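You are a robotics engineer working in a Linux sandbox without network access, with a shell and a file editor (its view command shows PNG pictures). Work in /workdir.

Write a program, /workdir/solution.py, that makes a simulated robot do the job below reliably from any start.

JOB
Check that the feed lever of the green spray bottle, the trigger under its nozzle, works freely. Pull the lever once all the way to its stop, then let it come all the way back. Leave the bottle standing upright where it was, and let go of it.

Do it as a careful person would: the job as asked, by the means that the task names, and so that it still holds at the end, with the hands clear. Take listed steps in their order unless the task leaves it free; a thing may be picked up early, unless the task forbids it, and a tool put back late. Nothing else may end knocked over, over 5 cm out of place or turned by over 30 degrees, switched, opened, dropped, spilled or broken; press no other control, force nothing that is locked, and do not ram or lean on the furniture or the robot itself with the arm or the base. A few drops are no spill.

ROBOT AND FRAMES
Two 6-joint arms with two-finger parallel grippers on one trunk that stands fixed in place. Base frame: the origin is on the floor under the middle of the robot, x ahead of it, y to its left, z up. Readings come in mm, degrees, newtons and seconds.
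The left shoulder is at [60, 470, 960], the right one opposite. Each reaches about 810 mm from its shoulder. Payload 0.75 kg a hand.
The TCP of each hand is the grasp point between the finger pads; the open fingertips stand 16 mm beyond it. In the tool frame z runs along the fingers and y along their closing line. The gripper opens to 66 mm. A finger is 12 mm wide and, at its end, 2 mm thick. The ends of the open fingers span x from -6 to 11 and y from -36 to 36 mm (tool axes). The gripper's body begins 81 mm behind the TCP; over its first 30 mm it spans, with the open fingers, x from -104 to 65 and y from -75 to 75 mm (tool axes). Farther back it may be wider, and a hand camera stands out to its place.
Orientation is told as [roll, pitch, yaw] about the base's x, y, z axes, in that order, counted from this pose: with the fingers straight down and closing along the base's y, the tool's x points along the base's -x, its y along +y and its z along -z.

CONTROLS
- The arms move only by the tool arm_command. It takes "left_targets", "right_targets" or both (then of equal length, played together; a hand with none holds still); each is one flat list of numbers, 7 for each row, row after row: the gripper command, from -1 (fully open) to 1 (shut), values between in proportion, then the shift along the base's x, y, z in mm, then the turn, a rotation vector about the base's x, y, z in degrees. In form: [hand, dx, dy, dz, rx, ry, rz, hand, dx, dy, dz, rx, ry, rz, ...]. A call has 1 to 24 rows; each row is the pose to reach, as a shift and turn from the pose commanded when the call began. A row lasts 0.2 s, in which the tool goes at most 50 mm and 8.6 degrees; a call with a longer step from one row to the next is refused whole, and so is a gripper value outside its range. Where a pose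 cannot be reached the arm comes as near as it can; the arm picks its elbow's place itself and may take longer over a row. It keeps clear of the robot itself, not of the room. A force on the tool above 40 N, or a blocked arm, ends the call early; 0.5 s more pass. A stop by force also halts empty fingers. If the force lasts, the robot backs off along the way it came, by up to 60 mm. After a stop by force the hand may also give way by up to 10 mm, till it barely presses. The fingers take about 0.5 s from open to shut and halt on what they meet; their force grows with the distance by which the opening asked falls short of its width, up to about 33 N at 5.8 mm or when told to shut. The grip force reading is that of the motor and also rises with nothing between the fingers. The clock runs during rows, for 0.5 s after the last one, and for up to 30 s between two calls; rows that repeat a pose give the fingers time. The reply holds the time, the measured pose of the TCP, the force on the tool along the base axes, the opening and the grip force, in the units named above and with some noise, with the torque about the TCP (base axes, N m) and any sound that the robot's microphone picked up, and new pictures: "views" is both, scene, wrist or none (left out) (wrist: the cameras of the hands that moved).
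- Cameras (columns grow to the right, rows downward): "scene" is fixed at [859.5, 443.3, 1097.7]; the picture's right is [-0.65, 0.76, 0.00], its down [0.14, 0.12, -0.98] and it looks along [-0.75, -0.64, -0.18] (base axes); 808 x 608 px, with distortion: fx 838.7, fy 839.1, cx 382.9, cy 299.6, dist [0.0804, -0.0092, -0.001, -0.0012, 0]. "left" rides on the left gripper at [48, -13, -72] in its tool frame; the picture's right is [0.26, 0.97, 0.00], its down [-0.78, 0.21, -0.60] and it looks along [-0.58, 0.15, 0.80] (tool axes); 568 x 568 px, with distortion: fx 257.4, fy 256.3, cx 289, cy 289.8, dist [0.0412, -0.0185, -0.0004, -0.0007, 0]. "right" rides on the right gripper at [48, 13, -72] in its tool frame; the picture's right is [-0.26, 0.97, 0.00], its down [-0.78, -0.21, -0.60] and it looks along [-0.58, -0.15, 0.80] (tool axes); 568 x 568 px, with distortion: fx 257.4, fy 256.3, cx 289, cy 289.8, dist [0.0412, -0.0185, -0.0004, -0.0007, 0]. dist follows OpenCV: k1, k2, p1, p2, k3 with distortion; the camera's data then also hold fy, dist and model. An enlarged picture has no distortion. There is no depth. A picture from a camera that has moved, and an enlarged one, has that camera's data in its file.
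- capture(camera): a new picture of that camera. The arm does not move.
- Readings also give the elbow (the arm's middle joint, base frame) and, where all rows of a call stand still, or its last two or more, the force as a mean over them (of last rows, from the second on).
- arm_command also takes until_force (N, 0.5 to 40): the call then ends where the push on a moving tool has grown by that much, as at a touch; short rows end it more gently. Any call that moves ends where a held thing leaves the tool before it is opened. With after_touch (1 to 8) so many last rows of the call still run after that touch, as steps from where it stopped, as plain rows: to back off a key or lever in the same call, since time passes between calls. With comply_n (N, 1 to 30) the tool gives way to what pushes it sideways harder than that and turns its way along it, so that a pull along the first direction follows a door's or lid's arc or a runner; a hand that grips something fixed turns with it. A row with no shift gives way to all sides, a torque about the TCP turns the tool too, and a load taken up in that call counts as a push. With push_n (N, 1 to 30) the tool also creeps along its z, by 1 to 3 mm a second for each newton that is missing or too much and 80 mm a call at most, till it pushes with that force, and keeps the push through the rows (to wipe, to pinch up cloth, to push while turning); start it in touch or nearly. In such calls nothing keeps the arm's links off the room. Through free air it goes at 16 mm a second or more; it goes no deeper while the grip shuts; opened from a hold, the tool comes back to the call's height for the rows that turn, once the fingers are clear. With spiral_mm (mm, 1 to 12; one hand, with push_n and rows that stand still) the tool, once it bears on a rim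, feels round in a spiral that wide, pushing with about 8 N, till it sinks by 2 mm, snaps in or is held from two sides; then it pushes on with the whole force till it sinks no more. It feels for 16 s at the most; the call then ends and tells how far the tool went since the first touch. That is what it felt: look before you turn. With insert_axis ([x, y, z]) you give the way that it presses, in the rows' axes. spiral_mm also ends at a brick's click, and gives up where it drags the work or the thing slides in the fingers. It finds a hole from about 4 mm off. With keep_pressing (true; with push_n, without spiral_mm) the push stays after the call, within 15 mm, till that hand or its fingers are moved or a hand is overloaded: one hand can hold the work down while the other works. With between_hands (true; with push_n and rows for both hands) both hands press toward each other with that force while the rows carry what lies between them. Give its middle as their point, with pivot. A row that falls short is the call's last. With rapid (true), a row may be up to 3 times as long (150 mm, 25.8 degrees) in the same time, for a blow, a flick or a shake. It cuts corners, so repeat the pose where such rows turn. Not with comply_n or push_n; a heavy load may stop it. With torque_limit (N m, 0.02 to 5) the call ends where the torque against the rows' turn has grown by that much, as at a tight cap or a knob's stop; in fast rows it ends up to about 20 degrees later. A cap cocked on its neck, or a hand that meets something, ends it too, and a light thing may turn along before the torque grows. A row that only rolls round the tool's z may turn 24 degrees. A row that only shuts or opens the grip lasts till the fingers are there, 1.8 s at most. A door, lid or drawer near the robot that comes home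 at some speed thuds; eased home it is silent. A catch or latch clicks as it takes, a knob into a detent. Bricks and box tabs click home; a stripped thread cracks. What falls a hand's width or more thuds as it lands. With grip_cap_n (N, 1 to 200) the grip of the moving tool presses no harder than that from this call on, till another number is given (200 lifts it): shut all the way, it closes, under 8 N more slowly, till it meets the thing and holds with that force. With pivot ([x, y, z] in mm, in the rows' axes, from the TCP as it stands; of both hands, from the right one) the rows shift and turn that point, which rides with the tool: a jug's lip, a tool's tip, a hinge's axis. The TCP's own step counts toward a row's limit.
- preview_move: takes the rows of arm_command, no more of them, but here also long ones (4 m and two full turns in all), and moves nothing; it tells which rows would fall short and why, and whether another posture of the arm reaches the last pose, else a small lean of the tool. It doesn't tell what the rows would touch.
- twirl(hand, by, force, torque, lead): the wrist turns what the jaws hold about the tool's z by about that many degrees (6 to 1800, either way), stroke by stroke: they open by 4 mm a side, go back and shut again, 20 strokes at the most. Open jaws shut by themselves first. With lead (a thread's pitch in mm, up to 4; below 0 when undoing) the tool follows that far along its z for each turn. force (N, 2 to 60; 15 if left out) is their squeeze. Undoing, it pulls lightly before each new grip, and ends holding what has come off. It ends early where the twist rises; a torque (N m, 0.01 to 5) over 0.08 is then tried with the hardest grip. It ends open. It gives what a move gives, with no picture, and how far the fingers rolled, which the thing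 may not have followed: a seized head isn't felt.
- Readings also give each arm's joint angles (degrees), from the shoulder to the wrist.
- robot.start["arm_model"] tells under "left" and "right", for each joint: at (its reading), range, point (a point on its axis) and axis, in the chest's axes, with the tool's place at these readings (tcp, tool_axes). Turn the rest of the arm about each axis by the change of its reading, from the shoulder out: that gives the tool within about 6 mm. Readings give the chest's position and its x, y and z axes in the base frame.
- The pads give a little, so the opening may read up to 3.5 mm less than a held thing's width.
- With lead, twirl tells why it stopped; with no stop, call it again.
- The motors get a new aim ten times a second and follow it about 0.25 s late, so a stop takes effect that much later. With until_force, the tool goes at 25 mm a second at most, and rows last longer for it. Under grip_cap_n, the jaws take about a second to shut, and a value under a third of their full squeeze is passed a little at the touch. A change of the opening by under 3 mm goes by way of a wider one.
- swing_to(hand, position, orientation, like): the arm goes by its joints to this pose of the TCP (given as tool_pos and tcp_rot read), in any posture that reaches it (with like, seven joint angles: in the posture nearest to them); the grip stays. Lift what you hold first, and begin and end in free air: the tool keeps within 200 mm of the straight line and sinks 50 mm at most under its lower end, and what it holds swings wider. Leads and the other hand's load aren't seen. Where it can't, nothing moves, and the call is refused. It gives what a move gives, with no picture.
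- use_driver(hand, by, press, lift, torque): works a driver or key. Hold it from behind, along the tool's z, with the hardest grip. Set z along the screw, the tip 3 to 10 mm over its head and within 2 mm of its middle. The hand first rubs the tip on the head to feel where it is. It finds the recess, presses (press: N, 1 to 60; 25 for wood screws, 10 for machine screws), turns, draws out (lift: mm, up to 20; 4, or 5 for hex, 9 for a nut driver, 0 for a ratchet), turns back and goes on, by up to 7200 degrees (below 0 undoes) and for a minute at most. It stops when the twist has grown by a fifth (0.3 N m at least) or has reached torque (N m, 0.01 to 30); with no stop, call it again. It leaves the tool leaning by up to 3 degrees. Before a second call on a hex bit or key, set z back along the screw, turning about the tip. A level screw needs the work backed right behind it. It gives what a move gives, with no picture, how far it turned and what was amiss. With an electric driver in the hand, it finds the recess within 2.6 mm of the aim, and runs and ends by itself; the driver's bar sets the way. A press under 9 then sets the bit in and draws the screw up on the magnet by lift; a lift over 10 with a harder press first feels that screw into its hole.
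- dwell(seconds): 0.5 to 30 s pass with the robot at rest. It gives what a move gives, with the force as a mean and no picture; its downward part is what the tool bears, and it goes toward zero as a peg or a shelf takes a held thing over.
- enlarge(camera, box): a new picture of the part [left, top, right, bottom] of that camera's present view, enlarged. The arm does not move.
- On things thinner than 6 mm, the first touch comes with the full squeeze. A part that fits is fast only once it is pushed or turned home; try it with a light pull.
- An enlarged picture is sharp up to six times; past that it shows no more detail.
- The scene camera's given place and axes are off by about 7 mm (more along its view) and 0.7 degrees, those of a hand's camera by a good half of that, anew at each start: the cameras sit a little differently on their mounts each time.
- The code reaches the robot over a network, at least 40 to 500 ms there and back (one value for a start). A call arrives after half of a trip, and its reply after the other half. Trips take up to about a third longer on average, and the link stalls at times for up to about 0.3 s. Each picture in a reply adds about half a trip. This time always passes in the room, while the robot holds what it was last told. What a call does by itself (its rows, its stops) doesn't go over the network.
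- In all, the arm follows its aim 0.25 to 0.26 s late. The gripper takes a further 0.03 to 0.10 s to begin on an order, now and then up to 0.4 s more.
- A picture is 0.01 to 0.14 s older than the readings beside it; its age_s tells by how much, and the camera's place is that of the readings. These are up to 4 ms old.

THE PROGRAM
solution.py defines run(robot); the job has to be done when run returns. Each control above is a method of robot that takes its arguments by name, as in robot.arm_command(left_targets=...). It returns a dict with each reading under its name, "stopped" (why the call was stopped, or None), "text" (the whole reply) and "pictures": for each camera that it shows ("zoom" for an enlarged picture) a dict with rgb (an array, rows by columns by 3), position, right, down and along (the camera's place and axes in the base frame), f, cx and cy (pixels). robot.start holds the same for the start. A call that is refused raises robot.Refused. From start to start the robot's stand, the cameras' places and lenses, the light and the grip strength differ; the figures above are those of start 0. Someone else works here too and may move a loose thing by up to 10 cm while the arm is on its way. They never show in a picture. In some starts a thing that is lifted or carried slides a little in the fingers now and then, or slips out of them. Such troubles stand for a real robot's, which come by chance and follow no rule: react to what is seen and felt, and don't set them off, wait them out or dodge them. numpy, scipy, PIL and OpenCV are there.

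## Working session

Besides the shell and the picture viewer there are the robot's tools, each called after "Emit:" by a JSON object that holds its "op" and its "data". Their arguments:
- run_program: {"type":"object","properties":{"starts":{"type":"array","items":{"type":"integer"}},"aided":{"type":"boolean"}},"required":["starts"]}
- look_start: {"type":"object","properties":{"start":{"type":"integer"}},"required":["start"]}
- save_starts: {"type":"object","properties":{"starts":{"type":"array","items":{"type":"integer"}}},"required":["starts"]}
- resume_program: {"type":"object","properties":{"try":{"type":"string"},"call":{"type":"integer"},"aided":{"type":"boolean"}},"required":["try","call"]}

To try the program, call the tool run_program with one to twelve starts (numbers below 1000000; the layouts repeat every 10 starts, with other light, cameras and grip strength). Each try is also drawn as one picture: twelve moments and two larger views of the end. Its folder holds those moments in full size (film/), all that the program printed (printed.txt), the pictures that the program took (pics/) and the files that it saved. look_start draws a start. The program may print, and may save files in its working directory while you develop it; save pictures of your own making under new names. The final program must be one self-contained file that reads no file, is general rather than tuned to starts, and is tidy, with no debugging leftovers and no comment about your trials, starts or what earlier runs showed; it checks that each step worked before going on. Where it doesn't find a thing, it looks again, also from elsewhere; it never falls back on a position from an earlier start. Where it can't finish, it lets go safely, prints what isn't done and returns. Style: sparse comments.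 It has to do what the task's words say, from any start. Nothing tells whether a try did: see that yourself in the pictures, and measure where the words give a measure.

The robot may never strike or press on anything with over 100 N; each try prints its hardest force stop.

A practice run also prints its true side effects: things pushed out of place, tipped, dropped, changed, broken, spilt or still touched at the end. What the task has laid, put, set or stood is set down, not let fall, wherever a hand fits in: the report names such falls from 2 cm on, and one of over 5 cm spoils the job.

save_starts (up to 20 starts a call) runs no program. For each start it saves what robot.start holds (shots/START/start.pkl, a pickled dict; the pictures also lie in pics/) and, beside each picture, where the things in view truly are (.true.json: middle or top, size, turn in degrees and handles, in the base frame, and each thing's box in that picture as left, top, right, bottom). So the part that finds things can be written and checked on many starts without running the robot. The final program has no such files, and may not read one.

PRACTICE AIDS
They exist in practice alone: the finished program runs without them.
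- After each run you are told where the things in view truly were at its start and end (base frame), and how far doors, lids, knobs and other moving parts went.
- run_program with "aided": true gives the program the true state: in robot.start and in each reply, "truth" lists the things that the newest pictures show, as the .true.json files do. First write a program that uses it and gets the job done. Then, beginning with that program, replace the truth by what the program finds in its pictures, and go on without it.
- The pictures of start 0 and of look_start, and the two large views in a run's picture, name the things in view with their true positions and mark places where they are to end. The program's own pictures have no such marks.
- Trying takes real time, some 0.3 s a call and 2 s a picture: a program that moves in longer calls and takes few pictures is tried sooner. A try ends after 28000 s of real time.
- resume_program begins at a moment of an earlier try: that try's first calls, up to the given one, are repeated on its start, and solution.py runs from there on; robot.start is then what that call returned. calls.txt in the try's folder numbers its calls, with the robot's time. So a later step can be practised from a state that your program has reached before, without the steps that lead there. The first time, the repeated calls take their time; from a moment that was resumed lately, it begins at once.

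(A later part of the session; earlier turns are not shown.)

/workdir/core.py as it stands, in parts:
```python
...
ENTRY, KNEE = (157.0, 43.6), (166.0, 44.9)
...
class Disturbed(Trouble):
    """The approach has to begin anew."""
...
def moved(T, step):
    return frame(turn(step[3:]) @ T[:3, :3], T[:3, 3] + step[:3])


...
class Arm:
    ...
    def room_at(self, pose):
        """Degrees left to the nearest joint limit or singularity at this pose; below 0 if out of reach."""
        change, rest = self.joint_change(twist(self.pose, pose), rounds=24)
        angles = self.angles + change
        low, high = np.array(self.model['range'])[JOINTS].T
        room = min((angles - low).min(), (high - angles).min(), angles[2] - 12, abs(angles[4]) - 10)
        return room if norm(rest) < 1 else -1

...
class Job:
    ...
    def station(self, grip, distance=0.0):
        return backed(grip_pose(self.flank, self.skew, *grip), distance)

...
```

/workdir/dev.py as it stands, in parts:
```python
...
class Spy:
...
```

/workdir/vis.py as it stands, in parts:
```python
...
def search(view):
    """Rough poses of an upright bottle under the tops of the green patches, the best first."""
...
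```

```bash
cd /workdir && python3 summ.py 012; cat runs/012_start17/trace.txt
```

```text
tart15 left skew 2 room 8.5 ['0.96'] n 14/3/11 in y -0.2..0.5 grip [ 8.4  0.2 -0.4] full gap 52.6 F 19.8 lev 19.7 rear 31.4 h 7.5 lean 1.1 dyaw 1.8 ye 1.0 qmin 0.86
tart16 left skew 2 room 22.7 ['0.89'] n 10/3/8 in y -0.3..1.2 grip [ 9.6  0.3 -0.1] full gap 52.8 F 19.5 lev 19.6 rear 31.1 h 9.2 lean 0.8 dyaw 1.4 ye -0.1 qmin 0.82
tart17 left skew 2 room 18.0 ['0.95'] n 13/3/8 in y -0.8..0.2 grip [ 7.6 -0.5 -0.3] full gap 52.2 F 20.2 lev 19.7 rear 31.3 h 6.0 lean 1.8 dyaw 1.3 ye 2.3 qmin 0.86
tart18 left skew 2 room 8.2 ['0.85'] n 10/3/10 in y -1.5..0.8 grip [ 8.7 -1.6 -0.1] full gap 52.9 F 19.9 lev 19.6 rear 31.1 h 8.8 lean 0.4 dyaw 3.6 ye -0.9 qmin 0.72
tart19 left skew 2 room 22.3 ['0.93'] n 10/3/9 in y -0.7..1.0 grip [ 8.2 -0.4  0.5] full gap 53.0 F 16.3 lev 19.6 rear 31.2 h 8.6 lean 1.1 dyaw 1.7 ye 2.0 qmin 0.84
choose left skew 2 room 17.4 [514.3   4.9 941.9]
mount [ 3.5 -3.9 -1.3  0.1  0.1  0.1] 0.95
 11.8 q0.97 [  58.9   -5.4 -199.8   -2.5   -1.7    0.9] gap 65.9 F 0.1 lever -0.0 [520.9   3.7 940.1] h 3.0 ye 0.0  
choose left skew 2 room 18.0 [520.9   3.7 940.1]
 16.8 q0.91 [  -0.7    0.8 -157.9    1.2    0.8   -0.2] gap 65.9 F 0.2 lever -0.0 [518.5   2.5 936.9] h 2.1 ye 0.0  
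 19.6 q0.91 [  -2.5   -1.6 -111.2    0.    -0.1    0.1] gap 65.9 F 0.0 lever 0.0 [516.9   2.2 938.1] h 2.4 ye 0.0  
 22.4 q0.97 [ -0.3   0.5 -65.2  -0.3   0.1  -0.2] gap 65.9 F 0.1 lever -0.0 [512.2   2.3 939. ] h 0.6 ye 2.0  
 24.9 q0.95 [ -1.8   2.3 -31.3   0.    0.1  -0.1] gap 65.9 F 0.0 lever -0.0 [511.7   2.  939.5] h -0.0 ye 2.3  
 27.1 q0.97 [  0.2  -1.  -31.2   0.1  -0.2   0.3] gap 65.9 F 0.1 lever -0.0 [511.9   2.3 939.6] h 0.1 ye 2.3  
 29.4 q0.94 [ -2.1  -0.1 -17.4   0.1  -0.1   0. ] gap 65.9 F 0.1 lever -0.0 [511.6   2.1 939.6] h -0.1 ye 2.3  
 31.6 q0.95 [ -0.7   0.7 -16.8  -0.1   0.    0. ] gap 65.9 F 0.0 lever 0.0 [511.7   2.1 940. ] h -0.2 ye 2.3  
 33.8 q0.95 [ 1.4  0.2 -8.6 -0.4  0.1 -0.2] gap 65.9 F 0.0 lever 0.0 [511.9   2.1 940.3] h -0.1 ye 2.3  
 36.0 q0.94 [-1.6 -0.8  0.2  0.  -0.1  0.1] gap 65.9 F 0.0 lever 0.0 [511.8   2.1 940. ] h -0.2 ye 2.3  
 38.2 q0.92 [ 8.7  0.6  0.1 -0.5 -0.5  0.1] gap 65.9 F 0.1 lever 0.0 [511.7   2.3 940.7] h 0.3 ye 2.3 [-0.1 -0.1] 
 40.3 q0.92 [11.7 -0.6  0.7 -0.   0.3  0.3] gap 65.9 F 0.1 lever 0.0 [511.6   2.2 940.6] h 0.2 ye 2.3 [-0.  0.] 
 42.5 q0.93 [ 7.6 -0.5 -0.3  0.4 -0.1 -0.2] gap 65.9 F 0.1 lever 0.0 [511.8   2.1 940.4] h 0.2 ye 2.3 [-0.1 -0. ] 
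 46.8 q0.94 [ 6.3  3.1 -0.3  0.1 -0.1 -1.6] gap 56.8 F 10.9 lever 12.4 [514.2   2.  941. ] h -0.3 ye 2.3 [ 0. -1.] 
 48.8 q0.94 [ 6.   5.2 -0.3  0.2 -0.  -2.2] gap 52.3 F 16.1 lever 19.7 [516.4   1.8 941.2] h -0.3 ye 2.3 [ 0.1 -1.7] 
 50.7 q0.95 [ 6.   5.2 -0.3  0.2 -0.1 -2.2] gap 52.2 F 20.2 lever 19.7 [516.4   2.  941.2] h -0.3 ye 2.3 [ 0.  -1.7] 
 55.8 q0.88 [ 7.1  1.2 -0.2 -0.3 -0.1 -1.8] gap 65.9 F 0.0 lever 0.2 [513.8   2.8 941.3] h 0.5 ye 2.3 [-0.1 -1.8] 
 57.8 q0.94 [ 7.4  1.1 -0.3 -0.4 -0.  -1.7] gap 65.9 F 0.1 lever 0.0 [513.9   2.6 941.3] h 0.7 ye 2.3 [-0.  -1.7] 
 60.0 q0.93 [ 9.7 -0.7  0.6 -0.4 -0.2  0. ] gap 65.9 F 0.2 lever 0.0 [518.3   2.8 941.1] h 0.9 ye 2.3 [-0.2 -0. ] 
 62.2 q0.93 [ 2.2  0.9 -0.7  0.3  0.1  0.1] gap 65.9 F 0.1 lever 0.0 [518.9   2.7 940.5] h 0.6 ye 2.3 [-0.1 -0. ] 
 64.3 q0.94 [ 0.6 -0.5 -7.4  0.2 -0.  -0.1] gap 65.9 F 0.1 lever 0.0 [519.1   2.5 940.5] h 0.5 ye 2.3 [-0. -0.] 
 66.8 q0.93 [ -0.1  -0.  -19.6  -0.    0.2   0.2] gap 65.9 F 0.0 lever 0.0 [519.2   2.4 940.1] h 0.5 ye 2.3 [-0. -0.] 
 69.3 q0.96 [  1.5  -0.1 -49.9  -0.4   0.2  -0. ] gap 65.9 F 0.2 lever -0.0 [518.9   2.6 939.7] h 0.7 ye 2.3 [-0.1 -0. ] 
 75.4 q0.86 [   8.8   -3.6 -200.5   -0.5    0.3   -0.2] gap 65.9 F 0.0 lever -0.0 [519.3   2.8 937. ] h 1.5 ye 2.3 [-0.4 -0.3] 
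Done: the lever went to its stop and came all the way back; the bottle stands in its place.
```

View /workdir/runs/012_start17/film.png

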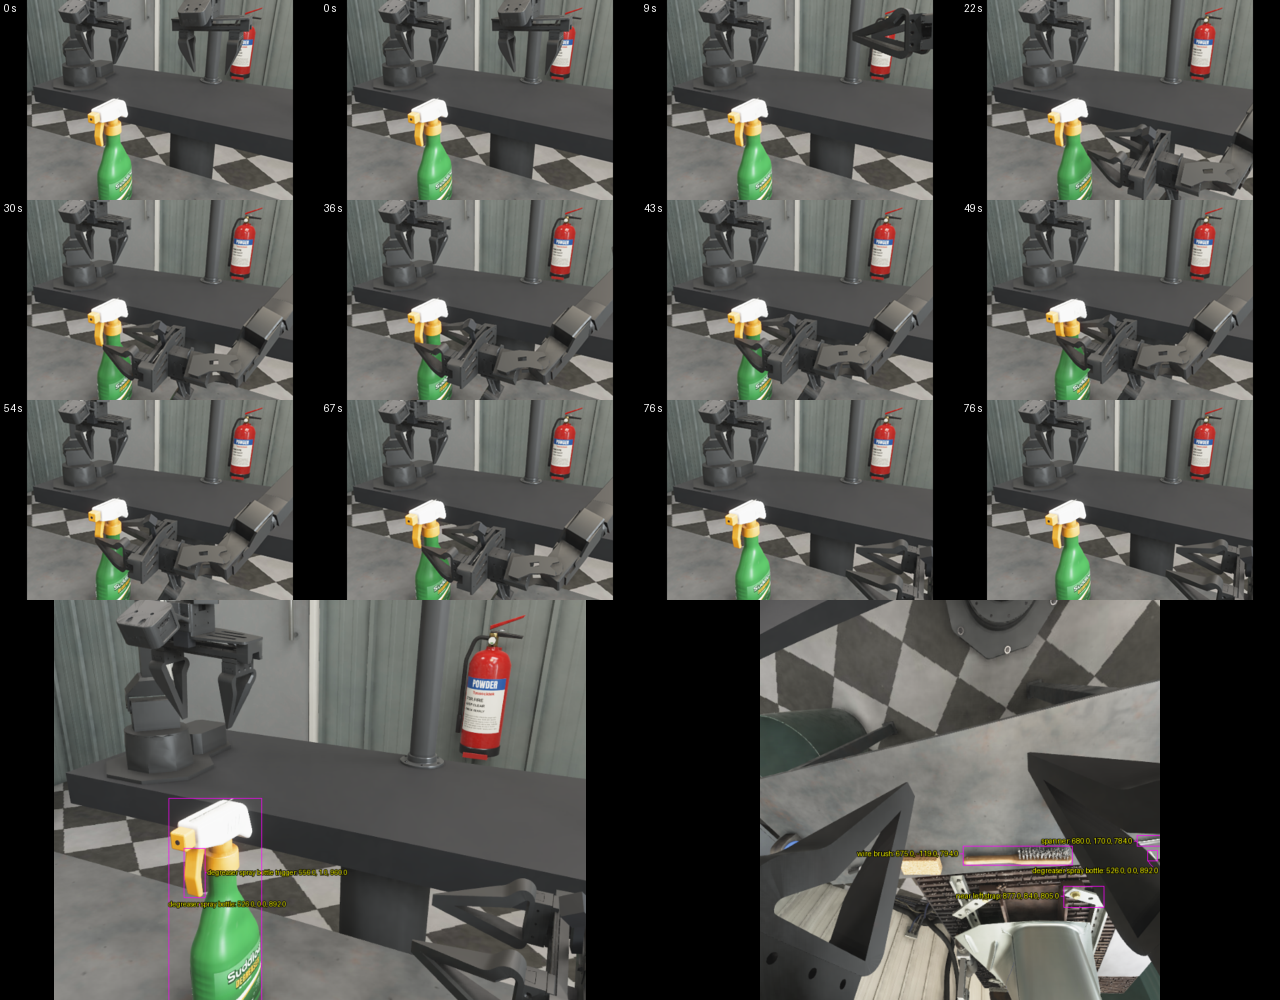

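```bash
cd /workdir && cp core.py core_v3.py && cat > dev2.py <<'EOF'

import os
MODE = {}
def _mode():
    m = re.search(r'start(\d+)', os.getcwd())
    return int(m[1]) if m else None
import re
_run2 = run
def run(robot):
    n = _mode()
    print('cwd', os.getcwd(), n, list(robot.start.keys()))
    return
EOF
cat core.py dev.py dev2.py > solution.py
```

```text
(no output)
```

Emit:
{"op": "run_program", "data": {"starts": [3], "aided": true}}

```text
start 3: the program ran to its end; ended at 0 s after 0 calls; force stops 0; side effects: none; picture: runs/013_start3/film.png
truly, at the start (base frame, mm): degreaser spray bottle trigger middle [549.0, 50.0, 960.0], turned to -0.0 degrees (shut 0.0, open 20.0); degreaser spray bottle middle [518.0, 50.0, 892.0], turned -180.0 degrees; wire brush middle [675.0, -69.0, 794.0], turned 83.0 degrees; sanding block middle [670.0, -330.0, 795.0], turned -98.0 degrees
truly, at the end (base frame, mm): degreaser spray bottle trigger middle [549.0, 50.0, 960.0], turned to -0.0 degrees (shut 0.0, open 20.0); degreaser spray bottle middle [518.0, 50.0, 892.0], turned -180.0 degrees; wire brush middle [675.0, -69.0, 794.0], turned 83.0 degrees; sanding block middle [670.0, -330.0, 795.0], turned -98.0 degrees
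truly, parts that move: degreaser spray bottle trigger turns from 0 (shut) to 20 (open) degrees: -0 at the start, -0 to -0 on the way, -0 at the end
cwd /workdir/runs/013_start3 3 ['stopped', 'text', 'time_s', 'left_tool_pos', 'left_tcp_rot', 'left_force', 'left_torque', 'left_finger_gap', 'left_gripper_force', 'left_joint angles', 'left_elbow', 'right_tool_pos', 'right_tcp_rot', 'right_force', 'right_torque', 'right_finger_gap', 'right_gripper_force', 'right_joint angles', 'right_elbow', 'chest position', 'chest axes', 'truth', 'pictures', 'arm_model']
```

```bash
cd /workdir && cat > dev2.py <<'EOF'

import os, re
MODES = {0: dict(right=1), 1: dict(right=1), 2: dict(blank=1), 3: dict(off=(0, 100)), 4: dict(off=(0, -100)), 5: dict(off=(100, 0)),
         6: dict(off=(-100, 0)), 7: dict(skew=14), 8: dict(skew=24), 9: dict(skew=34), 10: dict(skew=44), 11: dict(inject=32)}
_run2 = run
def run(robot):
    mode = MODES.get(int(re.search(r'start(\d+)', os.getcwd())[1]), {})
    print(mode)
    if mode.get('right'):
        _r = Arm.room_at
        Arm.room_at = lambda self, pose: _r(self, pose) if self.side == 'right' else -1
    if mode.get('blank'):
        _c = Spy.capture
        def capture(self, **k):
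            r = _c(self, **k)
            if k['camera'] == 'scene':
                r['pictures']['scene']['rgb'] = np.zeros_like(r['pictures']['scene']['rgb']) + 90
            return r
        Spy.capture = capture
    if 'off' in mode:
        _s = Job.survey
        def survey(self):
            _s(self); Job.survey = _s
            self.bottle = moved(self.bottle, np.r_[mode['off'], 0, 0, 0, 0])
        Job.survey = survey
    if 'skew' in mode:
        _ch = Job.choose
        def choose(self):
            arm = _ch(self); self.skew = mode['skew']
            print('choose forced', self.skew, 'room', arm.room_at(self.bottle @ self.station(ENTRY)), arm.room_at(self.bottle @ self.station(ENTRY, 200)), '[')
            return arm
        Job.choose = choose
    if 'inject' in mode:
        _st = Job.steer
        def steer(self, grip, distance, *a):
            r = _st(self, grip, distance, *a)
            if distance == mode['inject']:
                Job.steer = _st
                raise Disturbed('test')
            return r
        Job.steer = steer
    _run2(robot)
EOF
cat core.py dev.py dev2.py > solution.py
```

```text
(no output)
```

Emit:
{"op": "run_program", "data": {"starts": [0,1,2,3,4,5,6,7,8,9,10,11], "aided": true}}

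```text
start 0: the program ran to its end; ended at 73 s after 51 calls; force stops 0; side effects: none; picture: runs/014_start0/film.png
truly, at the start (base frame, mm): degreaser spray bottle trigger middle [549.0, 50.0, 960.0], turned to -0.0 degrees (shut 0.0, open 20.0); degreaser spray bottle middle [519.0, 50.0, 892.0], turned 180.0 degrees; spanner middle [680.0, 220.0, 784.0], turned -84.0 degrees
truly, at the end (base frame, mm): degreaser spray bottle trigger middle [553.0, 49.0, 960.0], turned to -0.0 degrees (shut 0.0, open 20.0); degreaser spray bottle middle [523.0, 49.0, 892.0], turned 179.0 degrees; wire brush middle [675.0, -69.0, 794.0], turned 83.0 degrees; near right strap middle [888.0, -229.0, 805.0], turned to -0.0 degrees (shut 0.0, open 50.0); spanner middle [680.0, 220.0, 784.0], turned -84.0 degrees
truly, parts that move: degreaser spray bottle trigger turns from 0 (shut) to 20 (open) degrees: -0 at the start, -0 to 20 on the way, -0 at the end; near right strap turns from 0 (shut) to 50 (open) degrees: -0 at the start, -0 to -0 on the way, -0 at the end; near left strap turns from 0 (shut) to 50 (open) degrees: 0 at the start, 0 to 0 on the way, 0 at the end
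{'right': 1}
Done: the lever went to its stop and came all the way back; the bottle stands in its place.

start 1: the program ran to its end; ended at 65 s after 57 calls; force stops 0; side effects: none; picture: runs/014_start1/film.png
truly, at the start (base frame, mm): degreaser spray bottle trigger middle [549.0, 0.0, 960.0], turned to -0.0 degrees (shut 0.0, open 20.0); degreaser spray bottle middle [518.0, 0.0, 892.0], turned 180.0 degrees; spanner middle [680.0, 170.0, 784.0], turned -84.0 degrees; wire brush middle [675.0, -119.0, 794.0], turned 83.0 degrees
truly, at the end (base frame, mm): degreaser spray bottle trigger middle [551.0, -1.0, 960.0], turned to -0.0 degrees (shut 0.0, open 20.0); degreaser spray bottle middle [521.0, -1.0, 892.0], turned 179.0 degrees; wire brush middle [675.0, -119.0, 794.0], turned 83.0 degrees; spanner middle [680.0, 170.0, 784.0], turned -84.0 degrees
truly, parts that move: degreaser spray bottle trigger turns from 0 (shut) to 20 (open) degrees: -0 at the start, -0 to 20 on the way, -0 at the end; near right strap turns from 0 (shut) to 50 (open) degrees: -0 at the start, -0 to -0 on the way, -0 at the end; near left strap turns from 0 (shut) to 50 (open) degrees: 0 at the start, 0 to 0 on the way, 0 at the end
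{'right': 1}
Done: the lever went to its stop and came all the way back; the bottle stands in its place.

start 2: the program ran to its end; ended at 70 s after 55 calls; force stops 0; side effects: none; picture: runs/014_start2/film.png
truly, at the start (base frame, mm): degreaser spray bottle trigger middle [599.0, 0.0, 960.0], turned to -0.0 degrees (shut 0.0, open 20.0); degreaser spray bottle middle [568.0, 0.0, 892.0], turned 180.0 degrees
truly, at the end (base frame, mm): degreaser spray bottle trigger middle [603.0, 1.0, 960.0], turned to -0.0 degrees (shut 0.0, open 20.0); degreaser spray bottle middle [573.0, 1.0, 892.0], turned -179.0 degrees; spanner middle [730.0, 170.0, 784.0], turned -84.0 degrees; wire brush middle [725.0, -119.0, 794.0], turned 83.0 degrees; near left strap middle [927.0, 84.0, 805.0], turned to 0.0 degrees (shut 0.0, open 50.0)
truly, parts that move: degreaser spray bottle trigger turns from 0 (shut) to 20 (open) degrees: -0 at the start, -0 to 20 on the way, -0 at the end; near left strap turns from 0 (shut) to 50 (open) degrees: 0 at the start, 0 to 0 on the way, 0 at the end
{'blank': 1}
Done: the lever went to its stop and came all the way back; the bottle stands in its place.

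start 3: the program ran to its end; ended at 70 s after 54 calls; force stops 0; side effects: none; picture: runs/014_start3/film.png
truly, at the start (base frame, mm): degreaser spray bottle trigger middle [549.0, 50.0, 960.0], turned to -0.0 degrees (shut 0.0, open 20.0); degreaser spray bottle middle [518.0, 50.0, 892.0], turned -180.0 degrees; wire brush middle [675.0, -69.0, 794.0], turned 83.0 degrees; sanding block middle [670.0, -330.0, 795.0], turned -98.0 degrees
truly, at the end (base frame, mm): degreaser spray bottle trigger middle [551.0, 51.0, 960.0], turned to -0.0 degrees (shut 0.0, open 20.0); degreaser spray bottle middle [520.0, 50.0, 892.0], turned -180.0 degrees; spanner middle [680.0, 220.0, 784.0], turned -84.0 degrees; wire brush middle [675.0, -69.0, 794.0], turned 83.0 degrees; near left strap middle [877.0, 134.0, 805.0], turned to 0.0 degrees (shut 0.0, open 50.0); sanding block middle [670.0, -330.0, 795.0], turned -98.0 degrees
truly, parts that move: degreaser spray bottle trigger turns from 0 (shut) to 20 (open) degrees: -0 at the start, -0 to 20 on the way, -0 at the end; near left strap turns from 0 (shut) to 50 (open) degrees: 0 at the start, 0 to 0 on the way, 0 at the end
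{'off': (0, 100)}
Done: the lever went to its stop and came all the way back; the bottle stands in its place.

start 4: the program ran to its end; ended at 76 s after 52 calls; force stops 0; side effects: none; picture: runs/014_start4/film.png
truly, at the start (base frame, mm): degreaser spray bottle trigger middle [549.0, 0.0, 960.0], turned to -0.0 degrees (shut 0.0, open 20.0); degreaser spray bottle middle [518.0, 0.0, 892.0], turned 180.0 degrees
truly, at the end (base frame, mm): degreaser spray bottle trigger middle [552.0, 1.0, 960.0], turned to -0.0 degrees (shut 0.0, open 20.0); degreaser spray bottle middle [521.0, 0.0, 892.0], turned -179.0 degrees; spanner middle [680.0, 170.0, 784.0], turned -84.0 degrees; wire brush middle [675.0, -119.0, 794.0], turned 83.0 degrees; near left strap middle [877.0, 84.0, 805.0], turned to 0.0 degrees (shut 0.0, open 50.0)
truly, parts that move: degreaser spray bottle trigger turns from 0 (shut) to 20 (open) degrees: -0 at the start, -0 to 20 on the way, -0 at the end; near left strap turns from 0 (shut) to 50 (open) degrees: 0 at the start, 0 to 0 on the way, 0 at the end
{'off': (0, -100)}
Done: the lever went to its stop and came all the way back; the bottle stands in its place.

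start 5: the program ran to its end; ended at 76 s after 58 calls; force stops 0; side effects: none; picture: runs/014_start5/film.png
truly, at the start (base frame, mm): degreaser spray bottle trigger middle [599.0, 0.0, 960.0], turned to -0.0 degrees (shut 0.0, open 20.0); degreaser spray bottle middle [568.0, 0.0, 892.0], turned 180.0 degrees
truly, at the end (base frame, mm): degreaser spray bottle trigger middle [602.0, 1.0, 960.0], turned to -0.0 degrees (shut 0.0, open 20.0); degreaser spray bottle middle [571.0, 1.0, 892.0], turned -180.0 degrees; spanner middle [730.0, 170.0, 784.0], turned -84.0 degrees; wire brush middle [725.0, -119.0, 794.0], turned 83.0 degrees; near left strap middle [927.0, 84.0, 805.0], turned to 0.0 degrees (shut 0.0, open 50.0); near left strap nut middle [942.0, 107.0, 812.0], turned -90.0 degrees
truly, parts that move: degreaser spray bottle trigger turns from 0 (shut) to 20 (open) degrees: -0 at the start, -0 to 20 on the way, -0 at the end; near left strap turns from 0 (shut) to 50 (open) degrees: 0 at the start, 0 to 0 on the way, 0 at the end
{'off': (100, 0)}
Done: the lever went to its stop and came all the way back; the bottle stands in its place.

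start 6: the program ran to its end; ended at 81 s after 50 calls; force stops 0; side effects: none; picture: runs/014_start6/film.png
truly, at the start (base frame, mm): degreaser spray bottle trigger middle [549.0, 50.0, 960.0], turned to -0.0 degrees (shut 0.0, open 20.0); degreaser spray bottle middle [519.0, 50.0, 892.0], turned 180.0 degrees; spanner middle [680.0, 220.0, 784.0], turned -84.0 degrees
truly, at the end (base frame, mm): degreaser spray bottle trigger middle [552.0, 51.0, 960.0], turned to -0.0 degrees (shut 0.0, open 20.0); degreaser spray bottle middle [521.0, 50.0, 892.0], turned -180.0 degrees; spanner middle [680.0, 220.0, 784.0], turned -84.0 degrees; wire brush middle [675.0, -69.0, 794.0], turned 83.0 degrees; steel test plate middle [450.0, 600.0, 783.0], turned -87.0 degrees; near left strap middle [877.0, 134.0, 805.0], turned to 0.0 degrees (shut 0.0, open 50.0)
truly, parts that move: degreaser spray bottle trigger turns from 0 (shut) to 20 (open) degrees: -0 at the start, -0 to 20 on the way, -0 at the end; near left strap turns from 0 (shut) to 50 (open) degrees: 0 at the start, 0 to 0 on the way, 0 at the end
{'off': (-100, 0)}
Done: the lever went to its stop and came all the way back; the bottle stands in its place.

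start 7: the program ran to its end; ended at 78 s after 69 calls; force stops 0; side effects: none; picture: runs/014_start7/film.png
truly, at the start (base frame, mm): degreaser spray bottle trigger middle [549.0, 0.0, 960.0], turned to -0.0 degrees (shut 0.0, open 20.0); degreaser spray bottle middle [518.0, 0.0, 892.0], turned -180.0 degrees; wire brush middle [675.0, -119.0, 794.0], turned 83.0 degrees; spanner middle [680.0, 170.0, 784.0], turned -84.0 degrees
truly, at the end (base frame, mm): degreaser spray bottle trigger middle [555.0, 16.0, 960.0], turned to -0.0 degrees (shut 0.0, open 20.0); degreaser spray bottle middle [525.0, 9.0, 892.0], turned -168.0 degrees; spanner middle [680.0, 170.0, 784.0], turned -84.0 degrees; wire brush middle [675.0, -119.0, 794.0], turned 83.0 degrees; near left strap middle [877.0, 84.0, 805.0], turned to 0.0 degrees (shut 0.0, open 50.0)
truly, parts that move: degreaser spray bottle trigger turns from 0 (shut) to 20 (open) degrees: -0 at the start, -0 to 20 on the way, -0 at the end; near left strap turns from 0 (shut) to 50 (open) degrees: 0 at the start, 0 to 0 on the way, 0 at the end
{'skew': 14}
Done: the lever went to its stop and came all the way back; the bottle stands in its place.

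start 8: the program ran to its end; ended at 80 s after 59 calls; force stops 0; side effects: none; picture: runs/014_start8/film.png
truly, at the start (base frame, mm): degreaser spray bottle trigger middle [599.0, 0.0, 960.0], turned to -0.0 degrees (shut 0.0, open 20.0); degreaser spray bottle middle [568.0, 0.0, 892.0], turned -180.0 degrees
truly, at the end (base frame, mm): degreaser spray bottle trigger middle [603.0, 4.0, 960.0], turned to -0.0 degrees (shut 0.0, open 20.0); degreaser spray bottle middle [573.0, 4.0, 892.0], turned -180.0 degrees; spanner middle [730.0, 170.0, 784.0], turned -84.0 degrees; wire brush middle [725.0, -119.0, 794.0], turned 83.0 degrees
truly, parts that move: degreaser spray bottle trigger turns from 0 (shut) to 20 (open) degrees: -0 at the start, -0 to 20 on the way, -0 at the end; near left strap turns from 0 (shut) to 50 (open) degrees: 0 at the start, 0 to 0 on the way, 0 at the end
{'skew': 24}
Done: the lever went to its stop and came all the way back; the bottle stands in its place.

start 9: the program ran to its end; ended at 217 s after 122 calls; force stops 0; side effects: degreaser was pushed out of place; picture: runs/014_start9/film.png
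truly, at the start (base frame, mm): degreaser spray bottle trigger middle [549.0, 50.0, 960.0], turned to -0.0 degrees (shut 0.0, open 20.0); degreaser spray bottle middle [519.0, 50.0, 892.0], turned 180.0 degrees; wire brush middle [675.0, -69.0, 794.0], turned 83.0 degrees
truly, at the end (base frame, mm): degreaser spray bottle trigger middle [556.0, 27.0, 960.0], turned to -0.0 degrees (shut 0.0, open 20.0); spanner middle [680.0, 220.0, 784.0], turned -84.0 degrees; degreaser spray bottle middle [533.0, 48.0, 892.0], turned 136.0 degrees; steel test plate middle [450.0, 600.0, 783.0], turned -87.0 degrees; wire brush middle [675.0, -69.0, 794.0], turned 83.0 degrees; near left strap middle [877.0, 134.0, 805.0], turned to 0.0 degrees (shut 0.0, open 50.0); near left strap nut middle [892.0, 157.0, 812.0], turned -90.0 degrees
truly, parts that move: degreaser spray bottle trigger turns from 0 (shut) to 20 (open) degrees: -0 at the start, -0 to -0 on the way, -0 at the end; near left strap turns from 0 (shut) to 50 (open) degrees: 0 at the start, 0 to 0 on the way, 0 at the end
{'skew': 34}
REPLY
Backing off, as a finger slid off.
Backing off, as a finger slid off.
REPLY
REPLY
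REPLY
REPLY
REPLY
REPLY
REPLY
REPLY
REPLY
REPLY
Backing off, as the bottle keeps changing its place.
Backing off, as the bottle keeps changing its place.
Backing off, as the bottle keeps changing its place.
Not done, as the hand got no hold of the lever: pulling the lever to its stop; letting the lever come back; leaving the bottle upright in its place with the hands clear.

start 10: the program ran to its end; ended at 141 s after 85 calls; force stops 0; side effects: degreaser was pushed out of place; picture: runs/014_start10/film.png
truly, at the start (base frame, mm): degreaser spray bottle trigger middle [549.0, 50.0, 960.0], turned to -0.0 degrees (shut 0.0, open 20.0); degreaser spray bottle middle [518.0, 50.0, 892.0], turned -180.0 degrees; spanner middle [680.0, 220.0, 784.0], turned -84.0 degrees; steel test plate middle [450.0, 600.0, 783.0], turned -87.0 degrees
truly, at the end (base frame, mm): degreaser spray bottle trigger middle [548.0, 34.0, 960.0], turned to -0.0 degrees (shut 0.0, open 20.0); degreaser spray bottle middle [526.0, 55.0, 892.0], turned 136.0 degrees
truly, parts that move: degreaser spray bottle trigger turns from 0 (shut) to 20 (open) degrees: -0 at the start, -0 to -0 on the way, -0 at the end; near left strap turns from 0 (shut) to 50 (open) degrees: 0 at the start, 0 to 0 on the way, 0 at the end
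{'skew': 44}
Backing off, as a finger slid off.
Backing off, as a finger slid off.
REPLY
REPLY
REPLY
REPLY
REPLY
REPLY
Backing off, as the hand camera lost the bottle.
REPLY
Backing off, as the hand camera lost the bottle.
REPLY
Backing off, as the hand camera lost the bottle.
Not done, as the hand got no hold of the lever: pulling the lever to its stop; letting the lever come back; leaving the bottle upright in its place with the hands clear.

start 11: the program ran to its end; ended at 101 s after 66 calls; force stops 0; side effects: none; picture: runs/014_start11/film.png
truly, at the start (base frame, mm): degreaser spray bottle trigger middle [549.0, 0.0, 960.0], turned to -0.0 degrees (shut 0.0, open 20.0); degreaser spray bottle middle [518.0, 0.0, 892.0], turned 180.0 degrees; spanner middle [680.0, 170.0, 784.0], turned -84.0 degrees; steel test plate middle [450.0, 550.0, 783.0], turned -87.0 degrees
truly, at the end (base frame, mm): degreaser spray bottle trigger middle [551.0, 1.0, 960.0], turned to -0.0 degrees (shut 0.0, open 20.0); degreaser spray bottle middle [520.0, 0.0, 892.0], turned -179.0 degrees; spanner middle [680.0, 170.0, 784.0], turned -84.0 degrees; wire brush middle [675.0, -119.0, 794.0], turned 83.0 degrees; steel test plate middle [450.0, 550.0, 783.0], turned -87.0 degrees; near left strap middle [877.0, 84.0, 805.0], turned to 0.0 degrees (shut 0.0, open 50.0)
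truly, parts that move: degreaser spray bottle trigger turns from 0 (shut) to 20 (open) degrees: -0 at the start, -0 to 20 on the way, -0 at the end; near left strap turns from 0 (shut) to 50 (open) degrees: 0 at the start, 0 to 0 on the way, 0 at the end
{'inject': 32}
Backing off, as test.
Done: the lever went to its stop and came all the way back; the bottle stands in its place.
```

```bash
cd /workdir && python3 summ.py 014; for s in 7 8; do echo == $s; cut -c1-210 runs/014_start$s/trace.txt | tail -n +9; done
```

```text
tart0 right skew 2 room 12.9 ['0.93'] n 11/3/8 in y -1.0..-0.0 grip [9.4 1.3 0.1] full gap 53.0 F 19.5 lev 19.5 rear 31.2 h 9.7 lean 0.7 dyaw 0.0 ye 0.2 qmin 0.79
tart1 right skew 2 room 18.4 ['0.93'] n 12/3/10 in y -0.5..-0.5 grip [10.3  1.  -0.1] full gap 53.2 F 19.5 lev 19.5 rear 31.1 h 11.2 lean 0.7 dyaw -1.2 ye 1.9 qmin 0.82
tart2 left skew 2 room 8.1 ['0.95'] n 10/4/8 in y -0.3..0.6 grip [10.2 -1.  -0.6] full gap 53.2 F 24.6 lev 19.6 rear 31.1 h 10.2 lean 0.4 dyaw 3.6 ye 0.9 qmin 0.89
tart3 left skew 2 room 22.0 ['0.92', '0.9'] n 11/3/9 in y -0.1..0.8 grip [ 8.2 -0.7  0.4] full gap 52.8 F 21.3 lev 19.7 rear 31.2 h 8.0 lean 0.7 dyaw 1.6 ye -1.2 qmin 0.83
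tart4 left skew 2 room 17.1 ['0.96', '0.97'] n 10/3/9 in y -0.4..0.5 grip [ 9.3 -0.1  0.4] full gap 53.0 F 19.6 lev 19.6 rear 31.2 h 9.4 lean 0.6 dyaw 2.4 ye -2.8 qmin 0.92
tart5 left skew 2 room 8.2 ['0.91', '0.91'] n 13/3/9 in y -0.1..0.7 grip [10.4 -0.6  0.7] full gap 53.1 F 18.2 lev 19.5 rear 31.1 h 10.3 lean 1.0 dyaw 3.1 ye 0.7 qmin 0.88
tart6 left skew 2 room 22.9 ['0.92', '0.94'] n 10/3/8 in y -0.3..0.4 grip [ 9.7 -0.4  0.6] full gap 53.2 F 19.6 lev 19.6 rear 31.1 h 10.1 lean 0.4 dyaw 1.9 ye 0.1 qmin 0.81
tart7 forced 14 room 22.460509490177756 37.90658006049544 ['0.94'] n 18/3/10 in y -1.6..1.3 grip [10.2 -1.1 -1. ] full gap 53.5 F 19.6 lev 19.6 rear 31.1 h 9.6 lean 1.2 dyaw 13.7 ye 1.8 qmin 0.82
tart8 forced 24 room 18.554013822074644 37.36692617571794 ['0.96'] n 15/3/8 in y -1.1..1.1 grip [ 9.7 -1.7  1.2] full gap 50.2 F 23.1 lev 19.5 rear 28.0 h 9.4 lean 1.5 dyaw -0.4 ye -0.5 qmin 0.88
runs/014_start9 ['left skew 2 room 22.9', 'forced 34 room 21.51035421918212 32.621938735941825', 'left skew 2 room 22.7', 'forced 34 room 18.383829205795564 28.47559861539014', 'left skew 6 room 10.1', 'forced 34 room 24.986120200845747 36.94117106031819', 'left skew 4 room 8.0', 'forced 34 room 23.953833166220306 35.99408889174485', 'right skew -6 room 6.5', 'forced 34 room -69.75911549204761 -1', 'left skew 30 room 7.0', 'forced 34 room -46.56874021964151 14.650496113309359', 'right skew -8 room 9.3', 'forced 34 room 15.574960452016683 -1', 'left skew 34 room 6.1', 'forced 34 room 6.053047046436326 9.759030273706166', 'left skew 30 room 7.0', 'forced 34 room 10.517822331233006 12.818443729395945', 'left skew 30 room 6.2', 'forced 34 room 9.694254148816576 12.698440137964738', 'left skew 30 room 6.2', 'forced 34 room 9.676215233102461 12.718421501567846', 'left skew 30 room 6.1',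 'forced 34 room 9.627600743513995 12.899575314291866', 'left skew 30 room 6.9', 'forced 34 room 10.44690113249289 12.730790045044863', 'left skew 30 room 6.2', 'forced 34 room 9.707868972416755 12.781665705530749', 'left skew 30 room 6.4', 'forced 34 room 9.851504228147107 13.142015823463417', 'left skew 30 room 6.1', 'forced 34 room 9.629959312716046 12.8619750933914'] ['0.9', '0.89', '0.89', '0.89', '0.89', '0.84', '0.86', '0.85', '0.85', '0.85', '0.85', '0.85', '0.86', '0.86'] no squeeze 39
runs/014_start10 ['left skew 2 room 21.1', 'forced 44 room 2.81897021204702 6.446393751510698', 'left skew 2 room 23.0', 'forced 44 room 0.4081271043711183 3.138810133180243', 'left skew 8 room 9.9', 'forced 44 room 26.026836320238544 39.33275364620994', 'left skew 6 room 10.6', 'forced 44 room 27.01665530826135 41.15720251096654', 'right skew -8 room 9.8', 'forced 44 room 1.719528225967693 17.17625064695828', 'left skew 28 room 6.2', 'forced 44 room 16.472204187650384 26.19401011869681', 'left skew 26 room 8.0', 'forced 44 room 18.94599223182945 27.188091933979052', 'left skew 26 room 7.9', 'forced 44 room 18.855475310468215 27.096587547336803'] ['0.94', '0.94', '0.85', '0.87', '0.89', '0.91'] no squeeze 22
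tart11 left skew 2 room 19.1 ['0.93', '0.93'] n 17/3/7 in y -0.3..1.4 grip [10.6  0.3 -0.2] full gap 53.2 F 19.5 lev 19.7 rear 31.3 h 10.7 lean 1.9 dyaw 1.7 ye 5.6 qmin 0.33
== 7
 20.4 q0.82 [ -3.    1.5 -64.    0.    0.2   0.1] gap 65.9 F 0.1 lever 0.0 [511.1   2.9 936.3] h 0.4 ye 1.5  | true -0.0 pv [545.0, 0.0, 983.0] yaw -180.0 tilt 0
 22.6 q0.96 [ -2.1   0.9 -31.5  -0.   -0.2   0.2] gap 65.9 F 0.1 lever 0.0 [510.9   3.1 937.5] h 0.1 ye 1.8  | true -0.0 pv [545.0, 0.0, 983.0] yaw -180.0 tilt 0
 24.6 q0.94 [  0.1  -0.9 -17.5   0.1  -0.2   0.2] gap 65.9 F 0.1 lever 0.0 [511.    3.4 937.9] h 0.2 ye 1.8  | true -0.0 pv [545.0, 0.0, 983.0] yaw -180.0 tilt 0
 26.4 q0.96 [ -3.    0.4 -18.6   0.3  -0.5  -0.3] gap 65.9 F 0.1 lever 0.0 [510.9   3.2 937.9] h -0.0 ye 1.8  | true -0.0 pv [545.0, 0.0, 983.0] yaw -180.0 tilt 0
 28.2 q0.95 [  1.1   1.2 -16.2  -0.4  -0.   -0.2] gap 65.9 F 0.1 lever 0.0 [510.9   3.3 938. ] h 0.2 ye 1.8  | true -0.0 pv [545.0, 0.0, 983.0] yaw -180.0 tilt 0
 30.0 q0.95 [  0.5   1.4 -16.6  -0.4   0.   -0. ] gap 65.9 F 0.0 lever 0.0 [511.    3.3 938. ] h 0.3 ye 1.8  | true -0.0 pv [545.0, 0.0, 983.0] yaw -180.0 tilt 0
 31.8 q0.96 [ -0.8   0.9 -16.8  -0.1  -0.2  -0.1] gap 65.9 F 0.1 lever 0.0 [510.9   3.2 937.7] h 0.0 ye 1.8  | true -0.0 pv [545.0, 0.0, 983.0] yaw -180.0 tilt 0
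 33.6 q0.94 [  1.5  -1.6 -16.7   0.5   0.4   0.2] gap 65.9 F 0.1 lever 0.0 [510.5   3.3 938. ] h 0.1 ye 1.8  | true -0.0 pv [545.0, 0.0, 983.0] yaw -180.0 tilt 0
 35.4 q0.96 [ -1.1   1.5 -17.6  -0.3   0.   -0. ] gap 65.9 F 0.0 lever 0.0 [511.2   3.2 937.9] h 0.2 ye 1.8  | true -0.0 pv [545.0, 0.0, 983.0] yaw -180.0 tilt 0
 37.2 q0.96 [  1.2  -0.4 -16.5  -0.2   0.2   0.1] gap 65.9 F 0.0 lever 0.0 [510.8   3.4 937.8] h 0.2 ye 1.8  | true -0.0 pv [545.0, 0.0, 983.0] yaw -180.0 tilt 0
 39.0 q0.96 [-2.4 -1.6 -8.4  0.1 -0.1 -0.3] gap 65.9 F 0.0 lever 0.0 [510.6   3.3 938.3] h 0.3 ye 1.8  | true -0.0 pv [545.0, 0.0, 983.0] yaw -180.0 tilt 0
 40.8 q0.94 [-1.  -0.  -7.4  0.2 -0.2 -0.2] gap 65.9 F 0.1 lever 0.0 [510.6   3.3 938.5] h 0.1 ye 1.8  | true -0.0 pv [545.0, 0.0, 983.0] yaw -180.0 tilt 0
 42.6 q0.95 [-1.9  1.3  1.1 -0.2 -0.1  0.2] gap 65.9 F 0.1 lever 0.0 [511.    3.3 938.5] h 0.1 ye 1.8  | true -0.0 pv [545.0, 0.0, 983.0] yaw -180.0 tilt 0
 44.4 q0.95 [ 4.3 -0.8  0.6 -0.2 -0.4 -0.1] gap 65.9 F 0.0 lever 0.0 [510.6   3.4 938.9] h 0.3 ye 1.8 [-0.  -0.1] | true -0.0 pv [545.0, 0.0, 983.0] yaw -180.0 tilt 0
 46.2 q0.95 [10.2 -1.1 -1.   0.1  0.2 -0.1] gap 65.9 F 0.0 lever 0.0 [510.5   3.4 939. ] h 0.1 ye 1.8 [-0. -0.] | true -0.0 pv [545.0, 0.0, 983.0] yaw -180.0 tilt 0
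 49.7 q0.95 [ 9.6  2.3 -1.8  1.4 -0.1 -1.3] gap 57.7 F 11.0 lever 12.1 [513.7   3.4 939.2] h -1.2 ye 1.8 [ 0.  -0.7] | true 12.6 pv [548.0, -1.0, 984.0] yaw 179.0 tilt 1
 51.3 q0.94 [ 9.6  4.3 -2.2  2.3 -0.2 -1.6] gap 53.6 F 16.5 lever 19.5 [515.4   3.6 939. ] h -2.2 ye 1.8 [-0.  -0.9] | true 20.0 pv [549.0, -1.0, 984.0] yaw 178.0 tilt 1
 52.9 q0.94 [ 9.6  4.3 -2.2  2.3 -0.2 -1.6] gap 53.5 F 19.6 lever 19.6 [515.8   3.7 939.2] h -2.0 ye 1.8 [ 0.  -1.2] | true 20.0 pv [549.0, -1.0, 984.0] yaw 178.0 tilt 1
 57.4 q0.94 [10.3  0.  -2.   0.1 -0.  -1.1] gap 66.4 F 0.0 lever 0.1 [514.4   4.7 939. ] h 0.4 ye 1.8 [ 0.1 -1.1] | true -0.0 pv [548.0, 1.0, 984.0] yaw -180.0 tilt 1
 59.0 q0.94 [10.6  0.  -2.1  0.1  0.1 -1.1] gap 66.4 F 0.1 lever 0.0 [514.1   4.8 938.9] h 0.3 ye 1.8 [ 0.1 -1. ] | true -0.0 pv [548.0, 1.0, 984.0] yaw -180.0 tilt 1
 60.9 q0.93 [10.4 -1.9 -1.4  0.1  0.1  0.4] gap 66.4 F 0.1 lever 0.0 [517.7   5.2 938.7] h 0.6 ye 1.8 [-0.  0.] | true -0.0 pv [552.0, 2.0, 983.0] yaw -180.0 tilt 0
 62.7 q0.93 [ 0.5 -2.   0.7  0.3  0.2  0. ] gap 66.4 F 0.0 lever 0.0 [517.4   5.  938.5] h 0.7 ye 1.8 [-0. -0.] | true -0.0 pv [552.0, 2.0, 983.0] yaw -180.0 tilt 0
 64.6 q0.94 [-2.   0.7  0.3 -0.2  0.3 -0.2] gap 66.4 F 0.0 lever 0.0 [517.8   4.9 938.6] h 0.6 ye 1.8 [-0. -0.] | true -0.0 pv [552.0, 2.0, 983.0] yaw -180.0 tilt 0
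 66.4 q0.92 [-2.6  1.  -4.9 -4.7 -0.2 -0.2] gap 66.4 F 0.1 lever 0.0 [517.6   7.4 938.7] h 5.2 ye 1.8 [-0.2 -0.1] | true -0.0 pv [551.0, 8.0, 983.0] yaw -175.0 tilt 0
 68.2 q0.95 [ 0.4  0.7 -6.1 -2.6  0.1 -0.1] gap 66.4 F 0.2 lever 0.0 [517.3   8.8 938.4] h 7.8 ye 1.8 [ 0.  -0.2] | true -0.0 pv [551.0, 10.0, 983.0] yaw -172.0 tilt 0
 70.2 q0.96 [  2.4  -0.6 -15.9  -4.3   0.1   0.2] gap 66.4 F 0.1 lever 0.0 [517.7  11.1 938.3] h 12.0 ye 1.8 [ 0.  -0.1] | true -0.0 pv [551.0, 15.0, 983.0] yaw -168.0 tilt 0
 72.4 q0.96 [  3.4  -0.7 -50.8   0.3  -0.2   0. ] gap 66.4 F 0.0 lever -0.0 [517.8  11.1 937.3] h 11.6 ye 1.8 [-0.1 -0.2] | true -0.0 pv [551.0, 15.0, 983.0] yaw -168.0 tilt 0
 78.0 q0.95 [   8.3  -10.1 -196.9   -2.3    1.2   -0.1] gap 66.4 F 0.0 lever -0.0 [517.6  12.3 932.7] h 13.8 ye 1.8 [ 0.8 -0.3] | true -0.0 pv [551.0, 15.0, 983.0] yaw -168.0 tilt 0
Done: the lever went to its stop and came all the way back; the bottle stands in its place.
== 8
 23.6 q0.97 [ -2.4   0.6 -65.5  -0.4  -0.5   0.1] gap 66.1 F 0.1 lever 0.0 [554.3  -5.8 943.5] h -0.8 ye -0.1  | true -0.0 pv [595.0, 0.0, 983.0] yaw -180.0 tilt 0
 26.1 q0.96 [ -1.2  -0.9 -32.4   0.1  -0.1   0.2] gap 66.1 F 0.1 lever -0.0 [554.6  -5.6 943.5] h -0.6 ye -0.4  | true -0.0 pv [595.0, 0.0, 983.0] yaw -180.0 tilt 0
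 28.4 q0.94 [ -1.3   1.3 -16.9  -0.2  -0.2   0.3] gap 66.1 F 0.1 lever -0.0 [554.4  -5.1 943.5] h -0.7 ye -0.4  | true -0.0 pv [595.0, 0.0, 983.0] yaw -180.0 tilt 0
 30.6 q0.95 [  2.3  -1.7 -16.5   0.1   0.8  -0.2] gap 66.1 F 0.1 lever -0.0 [554.6  -5.3 943.6] h -0.5 ye -0.4  | true -0.0 pv [595.0, 0.0, 983.0] yaw -180.0 tilt 0
 32.7 q0.95 [ -2.8   2.  -17.6  -0.3  -0.5   0.2] gap 66.1 F 0.1 lever 0.0 [554.5  -5.2 943.5] h -0.7 ye -0.4  | true -0.0 pv [595.0, 0.0, 983.0] yaw -180.0 tilt 0
 34.8 q0.92 [ -0.3   0.  -17.3   0.2  -0.   -0.1] gap 66.1 F 0.1 lever -0.0 [554.4  -5.1 943.1] h -0.6 ye -0.4  | true -0.0 pv [595.0, 0.0, 983.0] yaw -180.0 tilt 0
 36.9 q0.94 [-3.3  1.1 -8.4  0.2 -0.2  0. ] gap 66.1 F 0.0 lever 0.0 [554.6  -5.1 943.5] h -0.7 ye -0.5  | true -0.0 pv [595.0, 0.0, 983.0] yaw -180.0 tilt 0
 39.1 q0.96 [ 0.4  0.9 -7.9 -0.6  0.2  0. ] gap 66.1 F 0.0 lever 0.0 [554.5  -5.2 943.3] h -0.7 ye -0.5  | true -0.0 pv [595.0, 0.0, 983.0] yaw -180.0 tilt 0
 41.2 q0.93 [ 0.6 -1.1 -0.   0.  -0.  -0.3] gap 66.1 F 0.1 lever 0.0 [554.4  -5.2 943.2] h -0.6 ye -0.5  | true -0.0 pv [595.0, 0.0, 983.0] yaw -180.0 tilt 0
 43.3 q0.89 [ 5.6  0.7  0.5 -0.  -0.6 -0.3] gap 66.1 F 0.0 lever -0.0 [555.4  -4.7 944. ] h -0.5 ye -0.5 [-0.2 -0.1] | true -0.0 pv [595.0, 0.0, 983.0] yaw 180.0 tilt 0
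 45.5 q0.89 [11.8 -2.   1.2  0.2  0.3  0.9] gap 66.1 F 0.0 lever -0.0 [555.   -5.  943.4] h -0.8 ye -0.5 [-0.1  0.1] | true -0.0 pv [595.0, 0.0, 983.0] yaw 180.0 tilt 0
 47.6 q0.88 [ 9.7 -1.7  1.2  0.1 -0.1 -0.3] gap 66.1 F 0.1 lever -0.0 [554.4  -4.9 943.6] h -0.6 ye -0.5 [-0.2 -0. ] | true -0.0 pv [595.0, 0.0, 983.0] yaw -180.0 tilt 0
 51.6 q0.89 [ 9.4  1.1 -0.1  2.6 -0.3 -2. ] gap 54.9 F 10.9 lever 12.3 [556.8  -4.7 944.2] h -3.2 ye -0.5 [ 0.3 -1.1] | true 12.5 pv [596.0, -2.0, 984.0] yaw 177.0 tilt 1
 53.5 q0.90 [ 9.3  2.9 -0.8  4.4 -0.2 -2.3] gap 50.2 F 16.9 lever 19.5 [558.5  -4.6 944. ] h -5.1 ye -0.5 [ 0.6 -1.4] | true 20.0 pv [598.0, -3.0, 984.0] yaw 175.0 tilt 1
 55.4 q0.89 [ 9.4  2.9 -0.8  4.4 -0.2 -2.3] gap 50.2 F 23.1 lever 19.5 [558.4  -4.8 944. ] h -5.2 ye -0.5 [ 0.6 -1.4] | true 20.0 pv [598.0, -3.0, 984.0] yaw 175.0 tilt 1
 60.5 q0.93 [10.9  0.5  1.2  0.3  0.4 -0.7] gap 66.1 F 0.1 lever -0.2 [558.7  -2.  943.8] h -0.6 ye -0.5 [ 0.4 -0.2] | true -0.0 pv [599.0, 3.0, 983.0] yaw -180.0 tilt 1
 62.4 q0.93 [10.9  0.5  1.2  0.3  0.4 -0.7] gap 66.1 F 0.1 lever -0.0 [558.6  -2.1 943.9] h -0.7 ye -0.5 [ 0.4 -0.2] | true -0.0 pv [598.0, 2.0, 983.0] yaw -180.0 tilt 1
 64.5 q0.89 [11.1 -0.5  2.   0.1 -0.5  0.6] gap 66.1 F 0.0 lever -0.0 [559.   -0.9 943.4] h -0.6 ye -0.5 [-0.1  0.1] | true -0.0 pv [599.0, 4.0, 983.0] yaw -180.0 tilt 0
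 66.6 q0.93 [-1.2  1.1  0.4 -0.1  0.  -0.3] gap 66.1 F 0.1 lever 0.0 [558.5  -0.9 943.5] h -0.4 ye -0.5 [ 0. -0.] | true -0.0 pv [599.0, 4.0, 983.0] yaw -180.0 tilt 0
 68.7 q0.94 [ 0.6 -0.4 -7.9  0.   0.1 -0.1] gap 66.1 F 0.1 lever 0.0 [558.9  -0.9 943.5] h -0.5 ye -0.5 [0. 0.] | true -0.0 pv [599.0, 4.0, 983.0] yaw -180.0 tilt 0
 71.1 q0.92 [  0.9  -0.1 -19.6  -0.1   0.1   0.1] gap 66.1 F 0.1 lever -0.0 [558.9  -1.3 943.3] h -0.5 ye -0.5 [0. 0.] | true -0.0 pv [599.0, 4.0, 983.0] yaw -180.0 tilt 0
 73.6 q0.94 [  2.3  -0.6 -50.7  -0.1   0.3  -0. ] gap 66.1 F 0.0 lever 0.0 [558.6  -1.4 943.6] h -0.4 ye -0.5 [-0.1 -0. ] | true -0.0 pv [599.0, 4.0, 983.0] yaw -180.0 tilt 0
 79.6 q0.92 [  15.     0.1 -199.2    0.9    1.1    0.2] gap 66.1 F 0.1 lever 0.0 [558.6  -1.  943.8] h -1.0 ye -0.5 [0.3 0.1] | true -0.0 pv [599.0, 4.0, 983.0] yaw -180.0 tilt 0
Done: the lever went to its stop and came all the way back; the bottle stands in its place.
```

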